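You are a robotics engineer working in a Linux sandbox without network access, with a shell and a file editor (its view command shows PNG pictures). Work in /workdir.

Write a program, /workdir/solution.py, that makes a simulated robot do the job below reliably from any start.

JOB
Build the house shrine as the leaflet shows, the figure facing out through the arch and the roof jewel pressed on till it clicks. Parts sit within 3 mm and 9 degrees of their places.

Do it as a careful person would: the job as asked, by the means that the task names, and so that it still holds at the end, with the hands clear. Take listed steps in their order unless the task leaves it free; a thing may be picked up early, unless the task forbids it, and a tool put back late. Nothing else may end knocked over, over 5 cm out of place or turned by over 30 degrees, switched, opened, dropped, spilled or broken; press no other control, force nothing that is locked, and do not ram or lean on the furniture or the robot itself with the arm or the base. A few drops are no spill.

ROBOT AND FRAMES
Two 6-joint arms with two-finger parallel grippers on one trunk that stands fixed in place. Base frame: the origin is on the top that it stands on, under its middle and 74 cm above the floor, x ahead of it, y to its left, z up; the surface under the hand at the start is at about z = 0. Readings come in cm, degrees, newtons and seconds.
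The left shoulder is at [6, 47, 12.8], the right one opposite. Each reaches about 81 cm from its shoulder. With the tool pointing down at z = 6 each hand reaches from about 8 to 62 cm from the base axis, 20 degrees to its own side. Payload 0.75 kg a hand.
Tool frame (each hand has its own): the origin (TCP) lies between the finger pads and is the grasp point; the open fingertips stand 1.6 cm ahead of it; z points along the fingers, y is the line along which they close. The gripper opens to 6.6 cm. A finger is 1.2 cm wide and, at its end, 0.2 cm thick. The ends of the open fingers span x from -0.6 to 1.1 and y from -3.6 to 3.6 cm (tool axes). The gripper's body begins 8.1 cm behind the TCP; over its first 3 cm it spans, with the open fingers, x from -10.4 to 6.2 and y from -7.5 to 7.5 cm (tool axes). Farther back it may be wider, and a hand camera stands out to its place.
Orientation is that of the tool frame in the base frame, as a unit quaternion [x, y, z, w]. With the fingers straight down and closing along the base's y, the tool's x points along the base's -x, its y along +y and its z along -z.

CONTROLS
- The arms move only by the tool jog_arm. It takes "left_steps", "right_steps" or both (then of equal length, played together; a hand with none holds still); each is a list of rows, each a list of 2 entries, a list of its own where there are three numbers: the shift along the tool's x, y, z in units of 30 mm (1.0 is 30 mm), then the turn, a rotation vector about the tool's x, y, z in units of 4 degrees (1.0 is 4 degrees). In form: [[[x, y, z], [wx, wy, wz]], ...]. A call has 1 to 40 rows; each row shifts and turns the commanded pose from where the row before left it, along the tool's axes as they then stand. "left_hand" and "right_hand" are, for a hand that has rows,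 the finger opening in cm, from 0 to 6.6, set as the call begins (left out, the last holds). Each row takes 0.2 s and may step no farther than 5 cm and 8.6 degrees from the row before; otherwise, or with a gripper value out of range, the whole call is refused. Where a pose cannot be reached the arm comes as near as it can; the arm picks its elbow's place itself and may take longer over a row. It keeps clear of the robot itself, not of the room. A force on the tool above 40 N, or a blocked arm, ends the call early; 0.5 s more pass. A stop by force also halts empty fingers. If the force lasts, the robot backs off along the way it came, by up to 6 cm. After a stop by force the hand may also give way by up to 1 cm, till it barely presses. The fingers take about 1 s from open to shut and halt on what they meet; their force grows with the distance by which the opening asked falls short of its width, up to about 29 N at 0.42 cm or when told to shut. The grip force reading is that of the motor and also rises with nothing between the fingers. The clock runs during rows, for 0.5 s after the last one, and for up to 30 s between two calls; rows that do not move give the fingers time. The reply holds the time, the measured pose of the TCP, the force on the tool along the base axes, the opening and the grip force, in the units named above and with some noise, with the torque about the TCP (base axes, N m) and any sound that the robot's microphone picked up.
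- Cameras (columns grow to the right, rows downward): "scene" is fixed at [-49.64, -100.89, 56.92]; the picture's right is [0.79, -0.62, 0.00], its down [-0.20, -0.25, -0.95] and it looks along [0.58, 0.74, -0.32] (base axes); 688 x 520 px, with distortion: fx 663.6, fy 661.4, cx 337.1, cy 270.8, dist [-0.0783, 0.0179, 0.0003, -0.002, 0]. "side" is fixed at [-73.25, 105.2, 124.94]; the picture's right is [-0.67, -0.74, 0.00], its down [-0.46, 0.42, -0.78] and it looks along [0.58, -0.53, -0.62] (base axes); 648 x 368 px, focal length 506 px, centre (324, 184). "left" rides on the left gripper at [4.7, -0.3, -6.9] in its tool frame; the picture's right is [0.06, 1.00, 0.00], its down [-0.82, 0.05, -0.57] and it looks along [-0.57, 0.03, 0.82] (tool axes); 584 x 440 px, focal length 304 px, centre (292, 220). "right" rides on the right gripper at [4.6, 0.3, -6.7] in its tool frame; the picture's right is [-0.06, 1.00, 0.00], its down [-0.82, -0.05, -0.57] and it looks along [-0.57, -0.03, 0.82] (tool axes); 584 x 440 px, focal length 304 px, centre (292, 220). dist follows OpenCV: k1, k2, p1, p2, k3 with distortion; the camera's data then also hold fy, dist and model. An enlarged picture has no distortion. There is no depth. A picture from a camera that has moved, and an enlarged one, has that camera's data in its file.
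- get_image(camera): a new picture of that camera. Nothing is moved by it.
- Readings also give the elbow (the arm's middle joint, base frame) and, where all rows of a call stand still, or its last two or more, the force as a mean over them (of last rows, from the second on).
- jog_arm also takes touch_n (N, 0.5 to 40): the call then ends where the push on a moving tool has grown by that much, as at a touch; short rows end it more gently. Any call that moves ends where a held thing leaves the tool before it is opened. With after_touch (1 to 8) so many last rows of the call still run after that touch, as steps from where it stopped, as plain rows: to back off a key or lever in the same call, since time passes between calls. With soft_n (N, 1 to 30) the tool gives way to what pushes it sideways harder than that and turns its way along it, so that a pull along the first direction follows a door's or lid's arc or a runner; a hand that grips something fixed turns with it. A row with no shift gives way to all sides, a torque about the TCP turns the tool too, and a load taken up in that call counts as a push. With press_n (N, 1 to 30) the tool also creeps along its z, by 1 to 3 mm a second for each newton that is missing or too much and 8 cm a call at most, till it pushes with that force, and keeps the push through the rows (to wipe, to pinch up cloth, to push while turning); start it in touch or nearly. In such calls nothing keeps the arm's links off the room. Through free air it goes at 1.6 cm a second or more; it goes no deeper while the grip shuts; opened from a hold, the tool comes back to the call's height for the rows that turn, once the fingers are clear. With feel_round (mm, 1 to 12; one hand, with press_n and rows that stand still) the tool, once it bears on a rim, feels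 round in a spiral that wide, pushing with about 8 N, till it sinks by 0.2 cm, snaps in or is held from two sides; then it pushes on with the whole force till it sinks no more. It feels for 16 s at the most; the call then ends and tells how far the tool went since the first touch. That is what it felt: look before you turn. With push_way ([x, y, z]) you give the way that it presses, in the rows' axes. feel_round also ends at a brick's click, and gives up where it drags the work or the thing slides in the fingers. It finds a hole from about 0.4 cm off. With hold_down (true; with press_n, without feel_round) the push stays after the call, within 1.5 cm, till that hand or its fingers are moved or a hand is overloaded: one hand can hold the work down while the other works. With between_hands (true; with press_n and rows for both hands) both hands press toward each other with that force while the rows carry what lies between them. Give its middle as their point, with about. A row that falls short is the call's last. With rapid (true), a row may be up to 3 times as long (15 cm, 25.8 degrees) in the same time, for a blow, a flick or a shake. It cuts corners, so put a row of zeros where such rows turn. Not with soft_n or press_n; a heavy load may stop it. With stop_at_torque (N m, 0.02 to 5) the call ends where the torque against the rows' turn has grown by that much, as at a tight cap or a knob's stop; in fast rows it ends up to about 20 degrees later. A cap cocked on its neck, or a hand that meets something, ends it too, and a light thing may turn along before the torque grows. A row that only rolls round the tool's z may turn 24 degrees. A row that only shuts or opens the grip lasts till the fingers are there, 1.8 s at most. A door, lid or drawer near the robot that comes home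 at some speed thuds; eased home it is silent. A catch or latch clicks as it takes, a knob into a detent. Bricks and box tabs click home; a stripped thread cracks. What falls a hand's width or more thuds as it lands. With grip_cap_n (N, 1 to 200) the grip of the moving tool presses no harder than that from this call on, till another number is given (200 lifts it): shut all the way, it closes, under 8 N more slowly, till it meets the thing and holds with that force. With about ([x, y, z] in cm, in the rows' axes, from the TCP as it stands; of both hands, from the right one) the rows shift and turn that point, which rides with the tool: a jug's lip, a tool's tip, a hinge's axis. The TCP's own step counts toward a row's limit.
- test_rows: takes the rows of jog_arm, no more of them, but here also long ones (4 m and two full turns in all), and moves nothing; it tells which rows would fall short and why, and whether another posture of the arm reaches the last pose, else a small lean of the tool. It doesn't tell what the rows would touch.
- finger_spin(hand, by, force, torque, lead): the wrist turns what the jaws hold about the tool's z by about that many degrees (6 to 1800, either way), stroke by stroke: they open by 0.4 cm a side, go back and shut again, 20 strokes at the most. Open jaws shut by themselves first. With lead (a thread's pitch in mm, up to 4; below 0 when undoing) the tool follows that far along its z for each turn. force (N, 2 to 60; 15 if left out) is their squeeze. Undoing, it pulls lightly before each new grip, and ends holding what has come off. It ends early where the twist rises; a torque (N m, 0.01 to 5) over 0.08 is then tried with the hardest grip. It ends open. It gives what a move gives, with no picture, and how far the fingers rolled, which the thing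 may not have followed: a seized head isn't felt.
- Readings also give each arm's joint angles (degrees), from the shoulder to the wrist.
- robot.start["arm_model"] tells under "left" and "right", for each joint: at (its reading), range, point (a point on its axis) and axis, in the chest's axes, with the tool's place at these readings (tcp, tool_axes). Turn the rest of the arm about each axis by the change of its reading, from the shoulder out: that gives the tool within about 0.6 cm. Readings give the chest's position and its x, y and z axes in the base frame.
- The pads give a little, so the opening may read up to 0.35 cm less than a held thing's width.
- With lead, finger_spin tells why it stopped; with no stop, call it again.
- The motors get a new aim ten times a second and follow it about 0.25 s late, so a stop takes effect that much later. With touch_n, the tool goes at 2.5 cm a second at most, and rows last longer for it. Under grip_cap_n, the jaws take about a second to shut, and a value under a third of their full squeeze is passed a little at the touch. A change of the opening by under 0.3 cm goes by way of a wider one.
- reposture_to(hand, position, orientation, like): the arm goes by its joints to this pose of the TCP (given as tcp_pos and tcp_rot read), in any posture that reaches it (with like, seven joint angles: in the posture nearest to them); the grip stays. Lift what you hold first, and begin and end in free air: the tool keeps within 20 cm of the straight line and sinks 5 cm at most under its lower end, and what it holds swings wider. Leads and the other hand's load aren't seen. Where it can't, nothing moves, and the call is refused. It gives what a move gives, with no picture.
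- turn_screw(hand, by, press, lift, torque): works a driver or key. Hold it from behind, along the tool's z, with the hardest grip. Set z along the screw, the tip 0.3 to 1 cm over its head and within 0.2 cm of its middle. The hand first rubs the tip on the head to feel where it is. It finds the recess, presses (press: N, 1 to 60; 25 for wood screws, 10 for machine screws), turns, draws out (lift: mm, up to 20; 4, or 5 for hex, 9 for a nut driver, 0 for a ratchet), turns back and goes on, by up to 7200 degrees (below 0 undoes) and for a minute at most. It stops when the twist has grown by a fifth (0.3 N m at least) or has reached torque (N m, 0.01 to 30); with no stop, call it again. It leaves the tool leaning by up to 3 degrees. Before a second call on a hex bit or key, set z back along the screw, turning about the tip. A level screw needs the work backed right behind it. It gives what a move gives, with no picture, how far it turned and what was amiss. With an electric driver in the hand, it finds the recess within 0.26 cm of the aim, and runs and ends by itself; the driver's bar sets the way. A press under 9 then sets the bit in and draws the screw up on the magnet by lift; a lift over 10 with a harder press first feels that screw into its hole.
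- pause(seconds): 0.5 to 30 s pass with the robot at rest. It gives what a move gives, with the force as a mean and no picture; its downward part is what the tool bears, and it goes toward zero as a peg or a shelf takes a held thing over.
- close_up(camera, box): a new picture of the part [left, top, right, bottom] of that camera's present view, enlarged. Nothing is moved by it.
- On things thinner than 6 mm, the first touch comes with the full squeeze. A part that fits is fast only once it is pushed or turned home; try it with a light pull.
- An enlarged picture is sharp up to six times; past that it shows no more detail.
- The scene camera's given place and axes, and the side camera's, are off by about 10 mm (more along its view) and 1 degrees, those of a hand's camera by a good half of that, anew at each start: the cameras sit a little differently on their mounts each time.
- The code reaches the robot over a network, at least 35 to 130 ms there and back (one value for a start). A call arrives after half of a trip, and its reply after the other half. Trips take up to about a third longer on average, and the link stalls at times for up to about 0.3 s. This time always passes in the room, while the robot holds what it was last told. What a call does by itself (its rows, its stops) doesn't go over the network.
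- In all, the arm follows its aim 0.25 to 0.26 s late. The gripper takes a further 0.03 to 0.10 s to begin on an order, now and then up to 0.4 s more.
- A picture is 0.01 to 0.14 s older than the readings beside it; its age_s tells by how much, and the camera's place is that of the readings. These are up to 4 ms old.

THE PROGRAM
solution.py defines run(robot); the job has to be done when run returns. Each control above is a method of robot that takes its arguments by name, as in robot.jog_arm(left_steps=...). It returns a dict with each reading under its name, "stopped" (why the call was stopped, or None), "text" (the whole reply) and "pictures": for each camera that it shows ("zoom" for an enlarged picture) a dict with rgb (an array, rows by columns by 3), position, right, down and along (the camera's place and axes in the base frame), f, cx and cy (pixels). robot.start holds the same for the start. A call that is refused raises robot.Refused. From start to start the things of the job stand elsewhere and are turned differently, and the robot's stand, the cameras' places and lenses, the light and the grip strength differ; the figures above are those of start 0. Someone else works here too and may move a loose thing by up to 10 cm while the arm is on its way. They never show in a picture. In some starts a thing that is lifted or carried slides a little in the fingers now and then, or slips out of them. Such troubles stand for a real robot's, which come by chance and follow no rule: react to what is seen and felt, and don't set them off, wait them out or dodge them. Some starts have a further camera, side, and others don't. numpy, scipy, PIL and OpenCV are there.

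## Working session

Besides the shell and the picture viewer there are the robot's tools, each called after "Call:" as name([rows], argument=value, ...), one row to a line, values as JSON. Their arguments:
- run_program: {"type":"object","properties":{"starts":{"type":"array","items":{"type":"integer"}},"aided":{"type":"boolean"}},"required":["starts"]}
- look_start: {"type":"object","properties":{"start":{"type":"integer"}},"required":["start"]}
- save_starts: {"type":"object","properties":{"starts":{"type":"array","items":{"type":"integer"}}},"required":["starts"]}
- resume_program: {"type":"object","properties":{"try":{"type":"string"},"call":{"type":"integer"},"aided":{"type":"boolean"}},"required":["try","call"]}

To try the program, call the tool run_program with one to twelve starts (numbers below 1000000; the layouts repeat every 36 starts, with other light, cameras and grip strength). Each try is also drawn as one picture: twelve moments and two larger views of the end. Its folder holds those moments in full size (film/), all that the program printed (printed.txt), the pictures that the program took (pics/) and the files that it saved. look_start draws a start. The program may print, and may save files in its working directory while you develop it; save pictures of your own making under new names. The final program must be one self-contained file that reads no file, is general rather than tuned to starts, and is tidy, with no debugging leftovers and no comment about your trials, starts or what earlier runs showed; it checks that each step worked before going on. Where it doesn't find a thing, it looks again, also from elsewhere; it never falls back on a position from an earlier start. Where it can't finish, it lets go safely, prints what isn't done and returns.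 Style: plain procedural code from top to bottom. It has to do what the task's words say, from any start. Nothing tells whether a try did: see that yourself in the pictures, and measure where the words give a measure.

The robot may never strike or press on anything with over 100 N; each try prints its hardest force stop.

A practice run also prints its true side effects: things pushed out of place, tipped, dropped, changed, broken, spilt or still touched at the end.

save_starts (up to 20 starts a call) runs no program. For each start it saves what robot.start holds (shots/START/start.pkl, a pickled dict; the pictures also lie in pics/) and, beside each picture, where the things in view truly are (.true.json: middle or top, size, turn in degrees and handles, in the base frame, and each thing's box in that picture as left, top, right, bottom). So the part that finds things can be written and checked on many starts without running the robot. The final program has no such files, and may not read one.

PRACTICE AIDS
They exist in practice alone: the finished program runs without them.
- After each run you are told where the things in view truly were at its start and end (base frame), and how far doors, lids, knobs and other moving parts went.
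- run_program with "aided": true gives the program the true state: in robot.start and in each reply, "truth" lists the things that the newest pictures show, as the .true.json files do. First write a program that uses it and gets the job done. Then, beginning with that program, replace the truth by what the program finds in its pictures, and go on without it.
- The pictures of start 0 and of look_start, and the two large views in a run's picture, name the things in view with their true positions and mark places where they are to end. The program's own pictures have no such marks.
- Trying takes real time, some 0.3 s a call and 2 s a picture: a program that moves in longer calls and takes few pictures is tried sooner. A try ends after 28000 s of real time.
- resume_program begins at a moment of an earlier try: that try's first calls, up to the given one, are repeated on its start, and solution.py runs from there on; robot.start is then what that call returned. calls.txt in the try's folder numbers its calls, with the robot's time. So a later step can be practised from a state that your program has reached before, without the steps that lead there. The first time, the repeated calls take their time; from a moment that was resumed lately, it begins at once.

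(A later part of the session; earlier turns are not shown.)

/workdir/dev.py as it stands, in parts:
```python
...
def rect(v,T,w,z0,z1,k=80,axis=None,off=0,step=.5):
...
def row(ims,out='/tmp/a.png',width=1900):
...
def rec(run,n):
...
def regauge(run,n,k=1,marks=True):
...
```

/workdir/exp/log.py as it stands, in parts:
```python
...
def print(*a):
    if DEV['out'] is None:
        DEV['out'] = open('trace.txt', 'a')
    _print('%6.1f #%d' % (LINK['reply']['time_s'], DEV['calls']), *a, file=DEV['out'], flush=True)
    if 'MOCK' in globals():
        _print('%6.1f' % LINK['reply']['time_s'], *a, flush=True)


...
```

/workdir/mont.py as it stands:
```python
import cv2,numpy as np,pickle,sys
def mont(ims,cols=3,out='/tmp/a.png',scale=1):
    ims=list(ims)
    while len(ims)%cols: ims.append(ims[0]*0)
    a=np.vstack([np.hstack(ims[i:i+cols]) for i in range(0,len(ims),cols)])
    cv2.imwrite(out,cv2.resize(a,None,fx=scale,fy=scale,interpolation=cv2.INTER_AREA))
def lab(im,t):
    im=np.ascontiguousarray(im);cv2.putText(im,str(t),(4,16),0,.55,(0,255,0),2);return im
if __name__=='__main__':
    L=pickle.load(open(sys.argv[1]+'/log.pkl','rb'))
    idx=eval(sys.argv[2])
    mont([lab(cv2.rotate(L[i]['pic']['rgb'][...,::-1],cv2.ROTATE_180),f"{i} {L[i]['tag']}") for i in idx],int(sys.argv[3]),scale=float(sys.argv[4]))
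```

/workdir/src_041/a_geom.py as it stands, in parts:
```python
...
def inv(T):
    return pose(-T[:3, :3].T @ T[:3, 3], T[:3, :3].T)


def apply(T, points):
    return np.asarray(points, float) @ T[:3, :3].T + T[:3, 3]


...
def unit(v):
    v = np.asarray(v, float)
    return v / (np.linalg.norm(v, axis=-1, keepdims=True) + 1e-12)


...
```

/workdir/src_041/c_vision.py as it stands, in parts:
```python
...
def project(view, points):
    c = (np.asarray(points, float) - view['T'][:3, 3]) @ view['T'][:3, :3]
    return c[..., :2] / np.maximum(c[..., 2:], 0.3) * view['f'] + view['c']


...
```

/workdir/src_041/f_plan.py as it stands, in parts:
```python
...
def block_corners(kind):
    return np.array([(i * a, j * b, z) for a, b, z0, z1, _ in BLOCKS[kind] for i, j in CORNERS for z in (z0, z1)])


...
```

View /tmp/a.png

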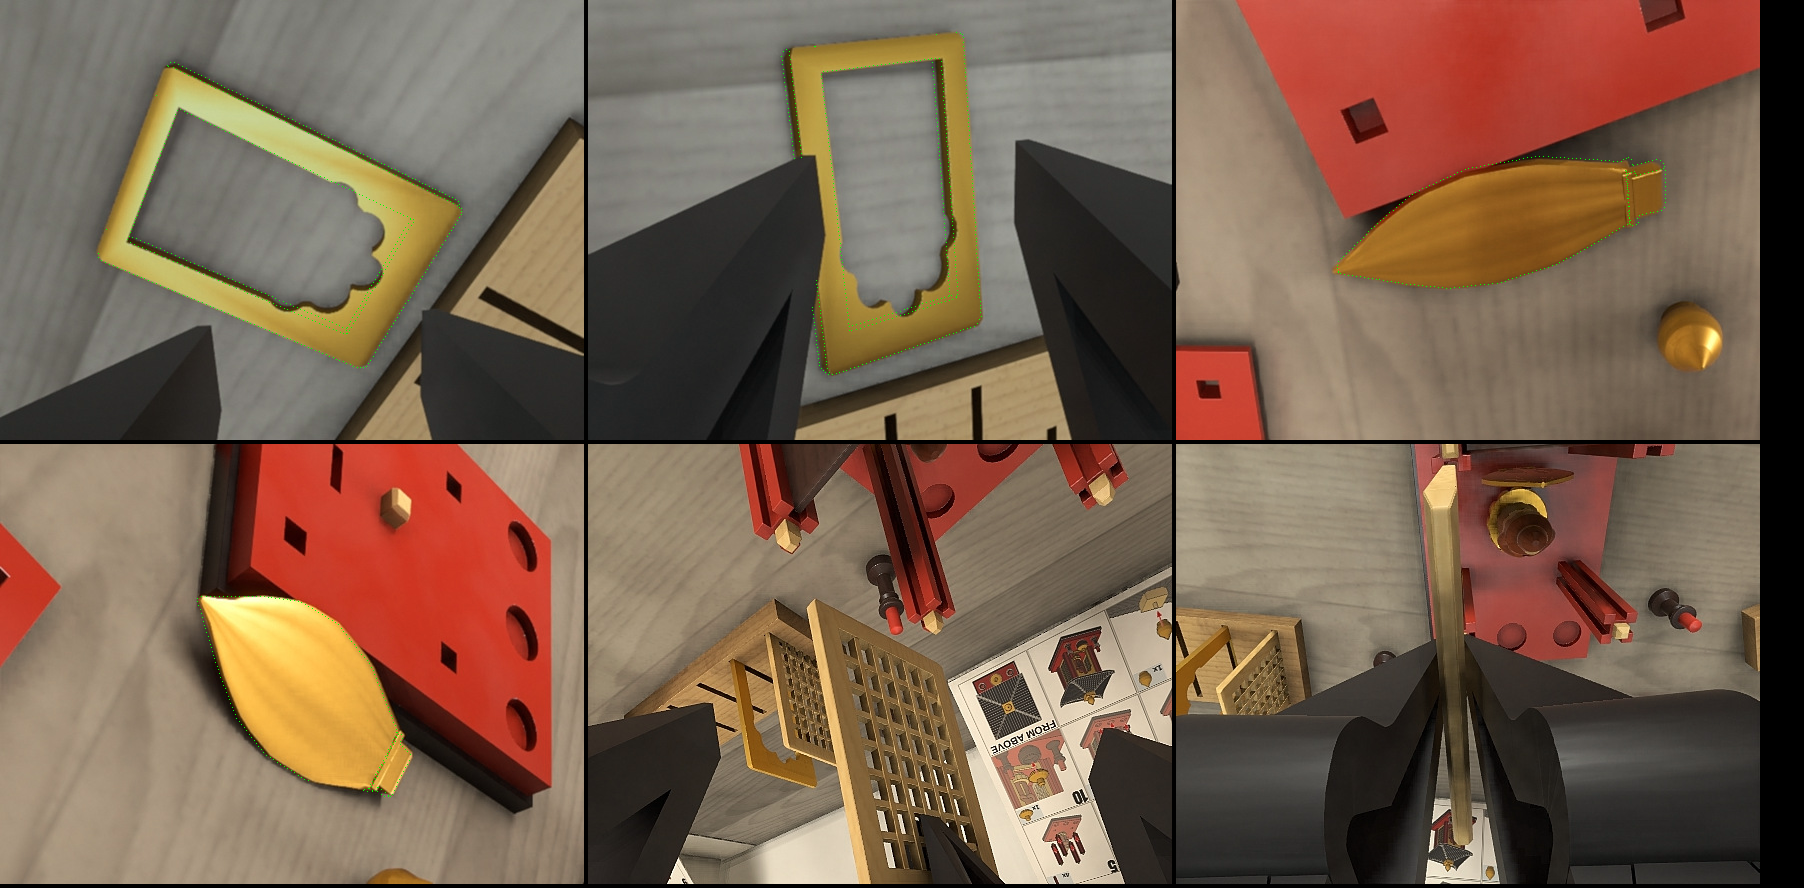

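```bash
cd /workdir && cat > t.py <<'EOF'
from dev import *
ims=[]
R=rec('041_start7022',87);ims.append(rect(R['views'][0],R['T'],4.5,-0.5,12.3,k=60,axis=(0,1,0),off=.25))
best=[]
for f in sorted(glob.glob('runs/041_start70[23]*/rec/*gauge_lattice*'))[::3]:
    R=rec(f.split('/')[1],int(os.path.basename(f)[:3]))
    if R['T'] is None or not R['held']: continue
    for i,v in enumerate(R['views'][:-1]):
        e=unit(apply(inv(R['T']),v['T'][:3,3])-(0,0,6));uv=project(v,apply(R['T'],block_corners('lattice')))
        best.append((abs(e[1])*np.mean(np.all((uv>0)&(uv<(584,440)),1)),f,i))
for s,f,i in sorted(best)[-2:]:
    R,T,_=regauge(f.split('/')[1],int(os.path.basename(f)[:3]));v=R['views'][i];print(s,f,i)
    ims.append(rect(v,v['drift']@T,4.5,-0.5,12.3,k=60,axis=(0,1,0),off=.25))
row(ims,width=1700)
EOF
python t.py
```

```text
0.821591812019848 runs/041_start7030/rec/081_gauge_lattice2.pkl 0
0.8332158995023972 runs/041_start7022/rec/071_gauge_lattice2.pkl 1
```

View /tmp/a.png

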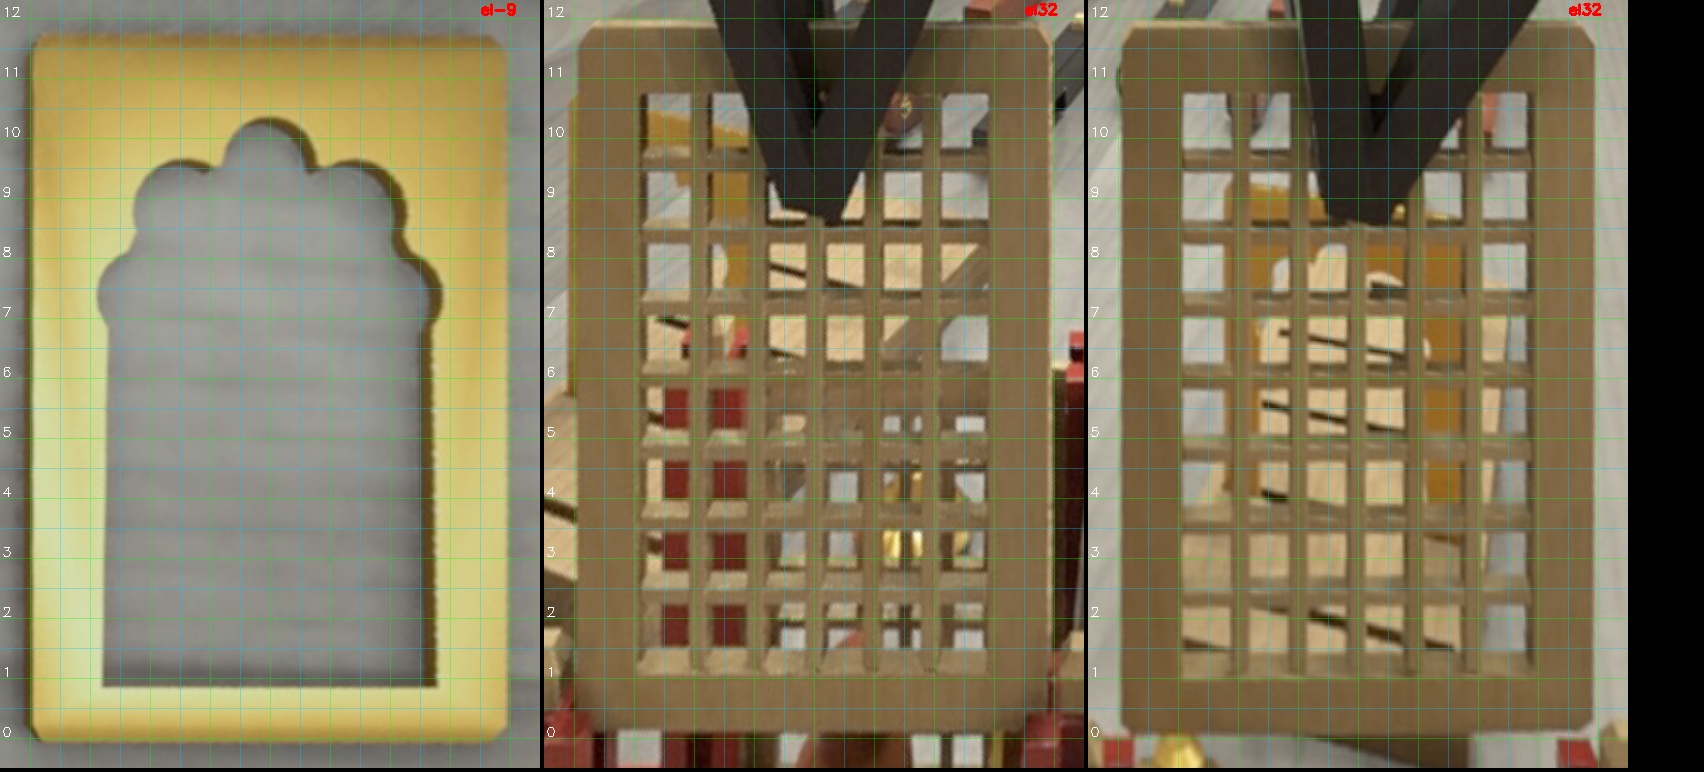

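```bash
cd /workdir && awk '/===== ceiling/,/===== jewel/' runs/041_start7049/trace.txt | grep -v "sink" | cut -c1-230; echo; for r in runs/04[01]_*; do awk '/===== ceiling/,/===== jewel/' $r/trace.txt | grep -B1 ">> confirm" | grep gauge | sed 's/.*gauge//; s/moved.*off/off/; s/sd.*//' | tr '\n' '|'; echo; done
```

```text
1562.7 #935 ===== ceiling
1576.3 #942   sight 109 ceiling left True share 0.96 suits 0.79 [-0.02  0.03 -0.17 -0.01  0.15 -0.  ]
1577.8 #943   poise 1 [-0.19  0.19  2.65  3.94  2.38  0.04] q [ 33.  16. 103.   1.  65. -59.]
1586.2 #948   grasped ceiling left gap 2.88 33.0 tilt 1
1601.1 #956   gauge 110 ceiling +- OK 0.88 [0.99 0.72] moved [-0.13 -0.09 -0.47 -0.04  0.63  0.17] off [-0.02 -0.14  3.48 -0.1   0.09  0.37] sd [0.78 0.59 0.73]
1605.0 #958   poise 2 [ 0.1   0.07  1.91  0.36 -0.41  0.09] q [ 75.  23.  63.  -1.  95. 105.]
1616.5 #966   gauge 111 ceiling ++- OK 0.95 [0.94 0.99 0.94] moved [ 0.03 -0.03 -0.02  0.17 -0.18 -0.05] off [-0.07 -0.    1.71  0.59 -0.38 -0.39] sd [0.28 0.33 0.29]
1628.0 #973   gauge 112 ceiling +- OK 0.90 [0.9 0.9] moved [ 0.18 -0.    0.06 -0.98 -4.62  0.03] off [-0.03 -0.03  0.56 -0.97 -4.12 -0.09] sd [0.52 0.59 0.6 ]
1631.0 #974     press 6 [-0.02  0.02  0.  ] [-0.4, -0.4, 13.8] False
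1631.0 #974   >> insert False
1632.8 #977   gauge 113 ceiling +- OK 0.95 [0.96 0.95] moved [-0.   -0.08  0.   -0.46 -0.24 -0.14] off [ 0.01  0.03  2.75 -1.21 -4.78  0.05] sd [0.75 0.85 0.8 ]
1632.8 #977   poise 0 [ 0.02  0.04  2.05 -1.21 -4.78  0.07] q [ 75.  22.  64.  -0.  94. 105.]
1639.6 #982   gauge 114 ceiling +- OK 0.92 [0.9  0.94] moved [-0.   -0.    0.   -0.02  0.04  0.04] off [-0.04 -0.05  1.93  0.01  0.08  0.22] sd [0.52 0.56 0.57]
1652.1 #990   gauge 115 ceiling +- OK 0.91 [0.88 0.94] moved [ 0.12  0.01  0.02 -0.76 -4.39 -0.16] off [ 0.1  -0.21  0.57 -1.23 -4.05 -0.75] sd [0.51 0.58 0.61]
1655.0 #991     press 6 [0.03 0.08 0.01] [-1.3, -0.5, 10.8] False
1655.0 #991   >> insert False
1663.6 #996   gauge 116 ceiling +- OK 0.97 [0.98 0.97] moved [-0.11 -0.02  0.07 -0.26 -0.09 -0.04] off [ 0.07 -0.24  2.64 -1.19 -4.71 -0.43] sd [0.72 0.85 0.6 ]
1667.3 #998   poise 2 [-0.    0.02  2.12  0.19 -0.15  0.09] q [ 70.  22.  64.   9.  94. 101.]
1680.7 #1006   gauge 117 ceiling ++- OK 0.94 [0.94 0.93 0.95] moved [ 0.09 -0.01 -0.05  0.01 -0.1   0.04] off [-0.02  0.07  1.82  0.33 -0.19  0.63] sd [0.28 0.35 0.26]
1694.2 #1014   gauge 118 ceiling +- OK 0.94 [0.95 0.93] moved [ 0.17 -0.02  0.04 -0.46 -5.11 -0.22] off [ 0.02 -0.13  0.6  -1.01 -4.67 -0.19] sd [0.53 0.57 0.63]
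1697.0 #1015     press 6 [ 0.2   0.04 -0.03] [-1.4, -2.1, 14.5] False
1697.0 #1015   >> insert False
1698.8 #1018   gauge 119 ceiling +- OK 0.96 [0.96 0.96] moved [ 0.02 -0.05  0.01  0.45  0.11  0.12] off [ 0.18 -0.25  3.02 -0.68 -5.23 -0.74] sd [0.79 0.85 0.8 ]
1702.5 #1020   poise 2 [-0.01  0.02  2.41  0.    0.04  0.03] q [68. 22. 66. 14. 93. 99.]
1707.8 #1025   gauge 120 ceiling +- OK 0.91 [0.93 0.9 ] moved [-0.02  0.03 -0.04  0.03  0.07  0.01] off [0.07 0.03 1.98 0.06 0.11 0.06] sd [0.53 0.56 0.56]
1717.0 #1031   gauge 121 ceiling +- OK 0.94 [0.95 0.93] moved [ 0.18  0.03  0.07 -0.32 -5.32 -0.17] off [-0.08 -0.02  0.58 -1.19 -4.67  0.05] sd [0.53 0.56 0.61]
1720.1 #1032     press 6 [ 0.1   0.05 -0.04] [0.3, -1.4, 13.4] False
1720.1 #1032   >> insert True
1725.1 #1037   gauge 122 ceiling ++ OK 0.85 [0.7  0.99] moved [ 0.   -0.01  0.35 -2.04 -2.73  0.09] off [-0.07 -0.04  0.35 -2.02 -2.74 -0.52] sd [0.46 0.49 0.53]
1733.2 #1042   gauge 123 ceiling +++ OK 0.95 [0.94 0.97 0.94] moved [ 0.01  0.1   0.52 -2.91 -2.79  0.09] off [-0.08  0.06  0.51 -2.9  -2.8  -0.22] sd [0.35 0.4  0.32]
1741.8 #1047   gauge 124 ceiling +++ OK 0.95 [0.96 0.95 0.94] moved [-0.01  0.08  0.55 -2.8  -2.76  0.13] off [-0.08  0.05  0.54 -2.79 -2.77 -0.31] sd [0.38 0.4  0.34]
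1741.8 #1047   >> confirm False
1751.3 #1053   examined base [20.03 -1.13  0.01] 30.1 2 share 0.88 suits 0.50
1761.7 #1060   sight 126 ceiling left True share 0.95 suits 0.77 [-0.14  0.13 -0.12 -0.21  0.07  0.18]
1764.5 #1062   poise 2 [-0.12  0.    2.8  -0.02 -0.14 -0.03] q [ 76.  20.  67.  -3.  91. 106.]
1771.3 #1066   grasped ceiling left gap 2.9 33.5 tilt 4
1778.5 #1073   gauge 127 ceiling +- OK 0.94 [0.99 0.88] moved [-0.02 -0.01  0.09 -0.28  0.04  0.13] off [-0.18 -0.04  3.84 -0.61 -0.08 -0.09] sd [0.49 0.99 0.83]
1778.5 #1073   poise 0 [-0.17 -0.04  3.14 -0.61 -0.08 -0.09] q [ 75.  22.  63.  -0.  94. 105.]
1791.9 #1081   gauge 128 ceiling ++- OK 0.96 [0.97 0.98 0.9 ] moved [ 0.02 -0.02 -0.09 -0.02  0.05 -0.02] off [ 0.    0.04  1.8  -0.07 -0.2   0.  ] sd [0.26 0.31 0.2 ]
1804.9 #1089   gauge 129 ceiling +- OK 0.95 [0.99 0.89] moved [ 0.11 -0.02  0.06 -0.7  -4.28 -0.22] off [ 0.04 -0.13  0.57 -1.62 -4.11 -0.35] sd [0.66 0.56 0.37]
1807.9 #1090     press 6 [-0.06 -0.02 -0.01] [-0.4, 0.0, 11.8] False
1807.9 #1090   >> insert False
1809.7 #1093   gauge 130 ceiling +- OK 0.95 [0.98 0.91] moved [ 0.05 -0.1  -0.01 -0.06  0.13 -0.09] off [ 0.05 -0.12  2.92 -1.27 -4.21 -0.76] sd [0.98 0.85 0.44]
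1809.7 #1093   poise 0 [ 0.05 -0.12  2.22 -1.27 -4.21 -0.76] q [ 75.  22.  65.  -0.  93. 104.]
1816.5 #1098   gauge 131 ceiling +- OK 0.94 [0.96 0.93] moved [-0.    0.   -0.01  0.1   0.04 -0.02] off [ 0.01 -0.07  2.02  0.01 -0.19 -0.31] sd [0.64 0.56 0.33]
1827.1 #1105   gauge 132 ceiling +- OK 0.95 [0.97 0.92] moved [ 0.11  0.03  0.03 -0.01 -5.62 -0.28] off [ 0.05 -0.25  0.62 -0.49 -5.43 -0.2 ] sd [0.66 0.57 0.37]
1830.2 #1106     press 6 [-0.01  0.02 -0.01] [-0.8, 0.8, 10.5] False
1830.2 #1106   >> insert False
1839.0 #1111   gauge 133 ceiling +- OK 0.95 [0.96 0.95] moved [-0.09  0.05  0.03  0.29 -0.12 -0.03] off [-0.13 -0.24  2.83 -0.05 -5.47 -0.58] sd [0.51 1.02 0.89]
1843.2 #1113   poise 2 [-0.04  0.02  2.46  0.12  0.16  0.24] q [ 70.  21.  68.  10.  91. 101.]
1856.7 #1121   gauge 134 ceiling ++- OK 0.95 [0.97 0.96 0.92] moved [ 0.08  0.05 -0.1   0.25  0.1  -0.  ] off [ 0.06  0.19  1.63  0.44  0.11 -0.08] sd [0.32 0.28 0.21]
1870.2 #1129   gauge 135 ceiling +- OK 0.95 [0.98 0.91] moved [ 0.14 -0.04 -0.01 -0.08 -4.86  0.1 ] off [-0.02 -0.08  0.56 -1.36 -4.48 -0.11] sd [0.86 0.52 0.35]
1873.4 #1130     press 6 [ 0.04  0.04 -0.01] [-0.2, -3.9, 15.2] False
1873.4 #1130   >> insert False
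1875.4 #1133   gauge 136 ceiling +- OK 0.95 [0.98 0.92] moved [ 0.05 -0.08  0.03  0.14  0.64  0.17] off [ 0.08 -0.08  2.78 -1.23 -4.48 -0.7 ] sd [1.44 0.84 0.45]
1875.4 #1133   poise 0 [ 0.09 -0.08  2.08 -1.22 -4.49 -0.69] q [ 70.  20.  69.   9.  88. 100.]
1882.2 #1138   gauge 137 ceiling +- OK 0.93 [0.95 0.9 ] moved [-0.   -0.03 -0.    0.03  0.02  0.03] off [ 0.05 -0.03  2.   -0.04 -0.    0.1 ] sd [0.88 0.52 0.33]
1891.5 #1144   gauge 138 ceiling +- OK 0.94 [0.94 0.93] moved [ 0.13 -0.04 -0.01 -0.28 -4.98  0.03] off [ 0.03 -0.1   0.61 -1.58 -4.35  0.05] sd [0.87 0.53 0.35]
1894.5 #1145     press 6 [ 0.04  0.12 -0.03] [-0.6, 0.1, 13.0] False
1894.5 #1145   >> insert True
1899.3 #1150   gauge 139 ceiling ++ OK 0.61 [0.34 0.94] moved [ 0.01 -0.03  0.25 -2.94 -2.39 -0.07] off [-0.03 -0.05  0.25 -2.93 -2.4  -0.22] sd [0.56 0.41 0.41]
1899.3 #1150   >> confirm True
1899.3 #1150 CHECKPOINT ceiling cpu 258
1899.3 #1150 ===== roof
1912.6 #1157   sight 140 roof left True share 0.90 suits 0.61 [-0.12  0.02 -0.15 -0.15  0.17 -0.18]
1914.1 #1158   poise 1 [-0.45 -0.24  2.48  1.57  5.03 -0.33] q [  0.   8. 110.   4.  56. -12.]
1920.9 #1162   grasped roof left gap 3.33 33.0 tilt 12
1934.0 #1169   gauge 141 roof +- OK 0.75 [0.63 0.85] moved [ 0.03 -0.15 -0.13 -0.49 -0.32 -0.15] off [ 0.02 -0.02  3.92 -0.39 -1.43 -0.86] sd [0.91 1.55 1.06]
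1939.0 #1172   poise 3 [-0.   -0.07  2.28 -0.62 -0.52  0.02] q [77. 14. 69. -4. 86. 17.]
1949.4 #1180   gauge 142 roof ++- OK 0.74 [0.67 0.74 0.81] moved [-0.05  0.03  0.03  0.28 -0.04 -0.03] off [-0.09  0.12  2.4   0.53  0.07 -2.76] sd [0.37 0.46 0.42]
1959.1 #1186   gauge 143 roof +- OK 0.78 [0.72 0.84] moved [-0.08  0.09  0.02  0.05 -0.08  0.05] off [-0.02 -0.12  0.7  -0.43 -0.06  0.15] sd [0.58 0.66 0.66]
1961.9 #1187     press 6 [-0.02  0.06 -0.02] [-1.0, 1.6, 12.7] False
1961.9 #1187   >> insert False
1963.7 #1190   gauge 144 roof +- OK 0.78 [0.72 0.84] moved [ 0.03  0.04  0.    0.03  0.06 -0.13] off [ 0.07 -0.01  2.82  0.18 -0.55  1.22] sd [0.95 1.09 0.85]
1968.5 #1193   poise 3 [ 0.07  0.09  2.39 -0.38 -0.53 -0.07] q [76. 14. 69. -4. 86. 19.]
1974.0 #1198   gauge 145 roof +- OK 0.79 [0.73 0.85] moved [-0.   -0.02 -0.01 -0.03  0.    0.03] off [-0.12 -0.06  2.47 -0.35  0.28  0.08] sd [0.61 0.65 0.58]
1981.4 #1203   gauge 146 roof +- OK 0.78 [0.71 0.84] moved [-0.01  0.08  0.03  0.11  0.07 -0.04] off [-0.03 -0.12  0.71 -0.27 -0.05  0.06] sd [0.58 0.65 0.63]
1984.1 #1204     press 6 [ 0.02  0.1  -0.02] [-0.2, 2.3, 9.3] False
1984.1 #1204   >> insert False
1991.3 #1209   gauge 147 roof +- OK 0.78 [0.7  0.83] moved [-0.09 -0.11 -0.05  0.1  -0.11  0.21] off [-0.06 -0.23  3.22  0.01 -0.71 -0.13] sd [1.06 1.37 0.96]
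1994.8 #1211   poise 2 [-0.11  0.15  2.46 -0.55 -0.23 -0.16] q [77. 13. 69. -4. 85. 19.]
2005.3 #1219   gauge 148 roof ++- OK 0.78 [0.7  0.77 0.84] moved [ 0.   -0.    0.    0.1   0.01  0.01] off [ 0.07 -0.11  2.2  -0.4   0.22  0.9 ] sd [0.41 0.43 0.44]
2016.5 #1226   gauge 149 roof +- OK 0.78 [0.73 0.84] moved [-0.03  0.06  0.02  0.12  0.07  0.01] off [-0.   -0.15  0.68 -0.5   0.21  0.24] sd [0.55 0.62 0.64]
2019.4 #1227     press 6 [-0.02  0.05 -0.03] [-0.7, 1.9, 13.7] False
2019.4 #1227   >> insert False
2021.2 #1230   gauge 150 roof +- OK 0.79 [0.75 0.84] moved [ 0.   -0.01 -0.   -0.13 -0.01 -0.17] off [ 0.03 -0.08  3.06 -0.37 -0.05 -0.15] sd [0.93 1.02 0.85]
2021.2 #1230   poise 0 [ 0.04 -0.07  1.96 -0.37 -0.05 -0.15] q [76. 14. 70. -4. 84. 18.]
2027.8 #1235   gauge 151 roof +- OK 0.79 [0.73 0.84] moved [ 0.    0.01 -0.02 -0.04  0.04 -0.04] off [-0.04 -0.04  2.34 -0.07  0.1   0.03] sd [0.61 0.63 0.58]
2038.4 #1242   gauge 152 roof +- OK 0.78 [0.71 0.85] moved [ 0.    0.01  0.04 -0.08  0.01  0.03] off [ 0.01 -0.19  0.68 -0.35  0.02  0.09] sd [0.56 0.62 0.64]
2041.1 #1243     press 6 [ 0.   -0.01 -0.01] [0.1, -2.0, 15.4] False
2041.1 #1243   >> insert False
2047.7 #1248   gauge 153 roof +- OK 0.76 [0.65 0.84] moved [ 0.14 -0.05 -0.03  0.26  0.04  0.08] off [ 0.13 -0.34  3.41 -0.24 -0.15  0.29] sd [0.98 1.36 1.15]
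2052.3 #1251   poise 3 [-0.09  0.11  2.55 -0.31 -0.11 -0.23] q [77. 14. 69. -4. 86. 19.]
2062.8 #1259   gauge 154 roof ++- OK 0.73 [0.62 0.72 0.82] moved [-0.01  0.01 -0.04 -0.01 -0.13  0.09] off [ 0.01  0.1   2.19  0.13 -0.06  0.72] sd [0.4  0.5  0.46]
2072.5 #1265   gauge 155 roof +- OK 0.79 [0.73 0.84] moved [-0.02  0.08  0.07  0.37  0.04  0.01] off [ 0.01 -0.25  0.63 -0.5   0.1   0.01] sd [0.55 0.67 0.67]
2075.5 #1266     press 6 [ 0.04  0.06 -0.01] [0.6, -2.5, 14.7] False
2075.5 #1266   >> insert True
2080.4 #1271   gauge 156 roof +- OK 0.64 [0.64] moved [ 0.1   0.04  0.19  0.08 -0.33  0.17] off [ 0.1   0.04  0.19  0.08 -0.33  0.17] sd [0.69 0.78 0.86]
2080.4 #1271   >> confirm True
2080.4 #1271 CHECKPOINT roof cpu 280
2080.4 #1271 ===== jewel

 111 ceiling +- OK 1.00 [1.] off [ 0.04 -0.06  0.01  0.07  0.02 -0.32] | 116 roof +- OK 0.81 [0.81] off [ 0.02 -0.02 -0.02  0.03  0.12  0.49] |
 148 ceiling +- OK 0.94 [0.94] off [-0.01  0.02  0.01 -0.04 -0.16  0.13] | 153 roof +- OK 0.76 [0.76] off [ 0.   -0.   -0.01  0.01 -0.36 -0.04] |
 118 ceiling +- OK 1.00 [1.] off [-0.03 -0.02  0.   -0.08 -0.13  0.05] | 126 roof +- OK 0.75 [0.75] off [-0.04  0.02 -0.01  0.12  0.07 -0.61] |

 115 ceiling +- OK 0.99 [0.99] off [ 0.03 -0.03  0.01  0.04  0.06 -0.2 ] | 120 roof +- OK 0.70 [0.7] off [-0.03 -0.07 -0.03  0.04  0.34  0.01] |
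 111 ceiling ++ OK 0.99 [0.99 0.99] off [0.05 0.02 0.01 0.15 0.06 0.08] | 116 roof +- OK 0.75 [0.75] off [ 0.02 -0.04  0.01  0.12  0.05  0.28] |
 108 ceiling +- OK 0.94 [0.94] off [ 0.01 -0.02 -0.01  0.2   0.02  0.27] | 113 roof +- OK 0.73 [0.73] off [ 0.03 -0.07  0.01 -0.2  -0.03 -0.3 ] |
 134 ceiling +- OK 1.00 [1.] off [ 0.01 -0.    0.01  0.05 -0.12  0.19] | 139 roof +- OK 0.77 [0.77] off [ 0.07 -0.02 -0.   -0.3   0.2  -0.17] |

 112 ceiling +- OK 0.87 [0.87] off [-0.04 -0.04 -0.03  0.25  0.02  0.17] | 117 roof +- OK 0.82 [0.82] off [-0.01 -0.    0.01  0.09 -0.41 -0.51] |

 119 ceiling ++ OK 0.98 [0.96 1.  ] off [-0.02 -0.09 -0.02 -0.01  0.06 -0.4 ] | 124 roof +- OK 0.77 [0.77] off [0.05 0.05 0.02 0.14 0.43 0.54] |
 118 ceiling +- OK 0.99 [0.99] off [-0.07  0.01 -0.   -0.12 -0.12 -0.05] | 123 roof +- OK 0.85 [0.85] off [-0.04 -0.01  0.03 -0.36 -0.28  0.27] |
 114 ceiling +- OK 0.99 [0.99] off [ 0.03 -0.01  0.01  0.2  -0.04 -0.11] | 128 roof +- OK 0.70 [0.7] off [ 0.04 -0.01  0.02  0.12  0.06  0.4 ] |
 115 ceiling +- OK 0.99 [0.99] off [-0.    0.09  0.05 -0.06  0.   -0.55] | 120 roof +- OK 0.62 [0.62] off [-0.06 -0.08 -0.07 -0.4   0.8   0.68] |
 124 ceiling +++ OK 0.95 [0.96 0.95 0.94] off [-0.08  0.05  0.54 -2.79 -2.77 -0.31] | 139 ceiling ++ OK 0.61 [0.34 0.94] off [-0.03 -0.05  0.25 -2.93 -2.4  -0.22] | 156 roof +- OK 0.64 [0.64] off [ 0.1   0.04  0.19  0.08 -0.33  0.17] |
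```

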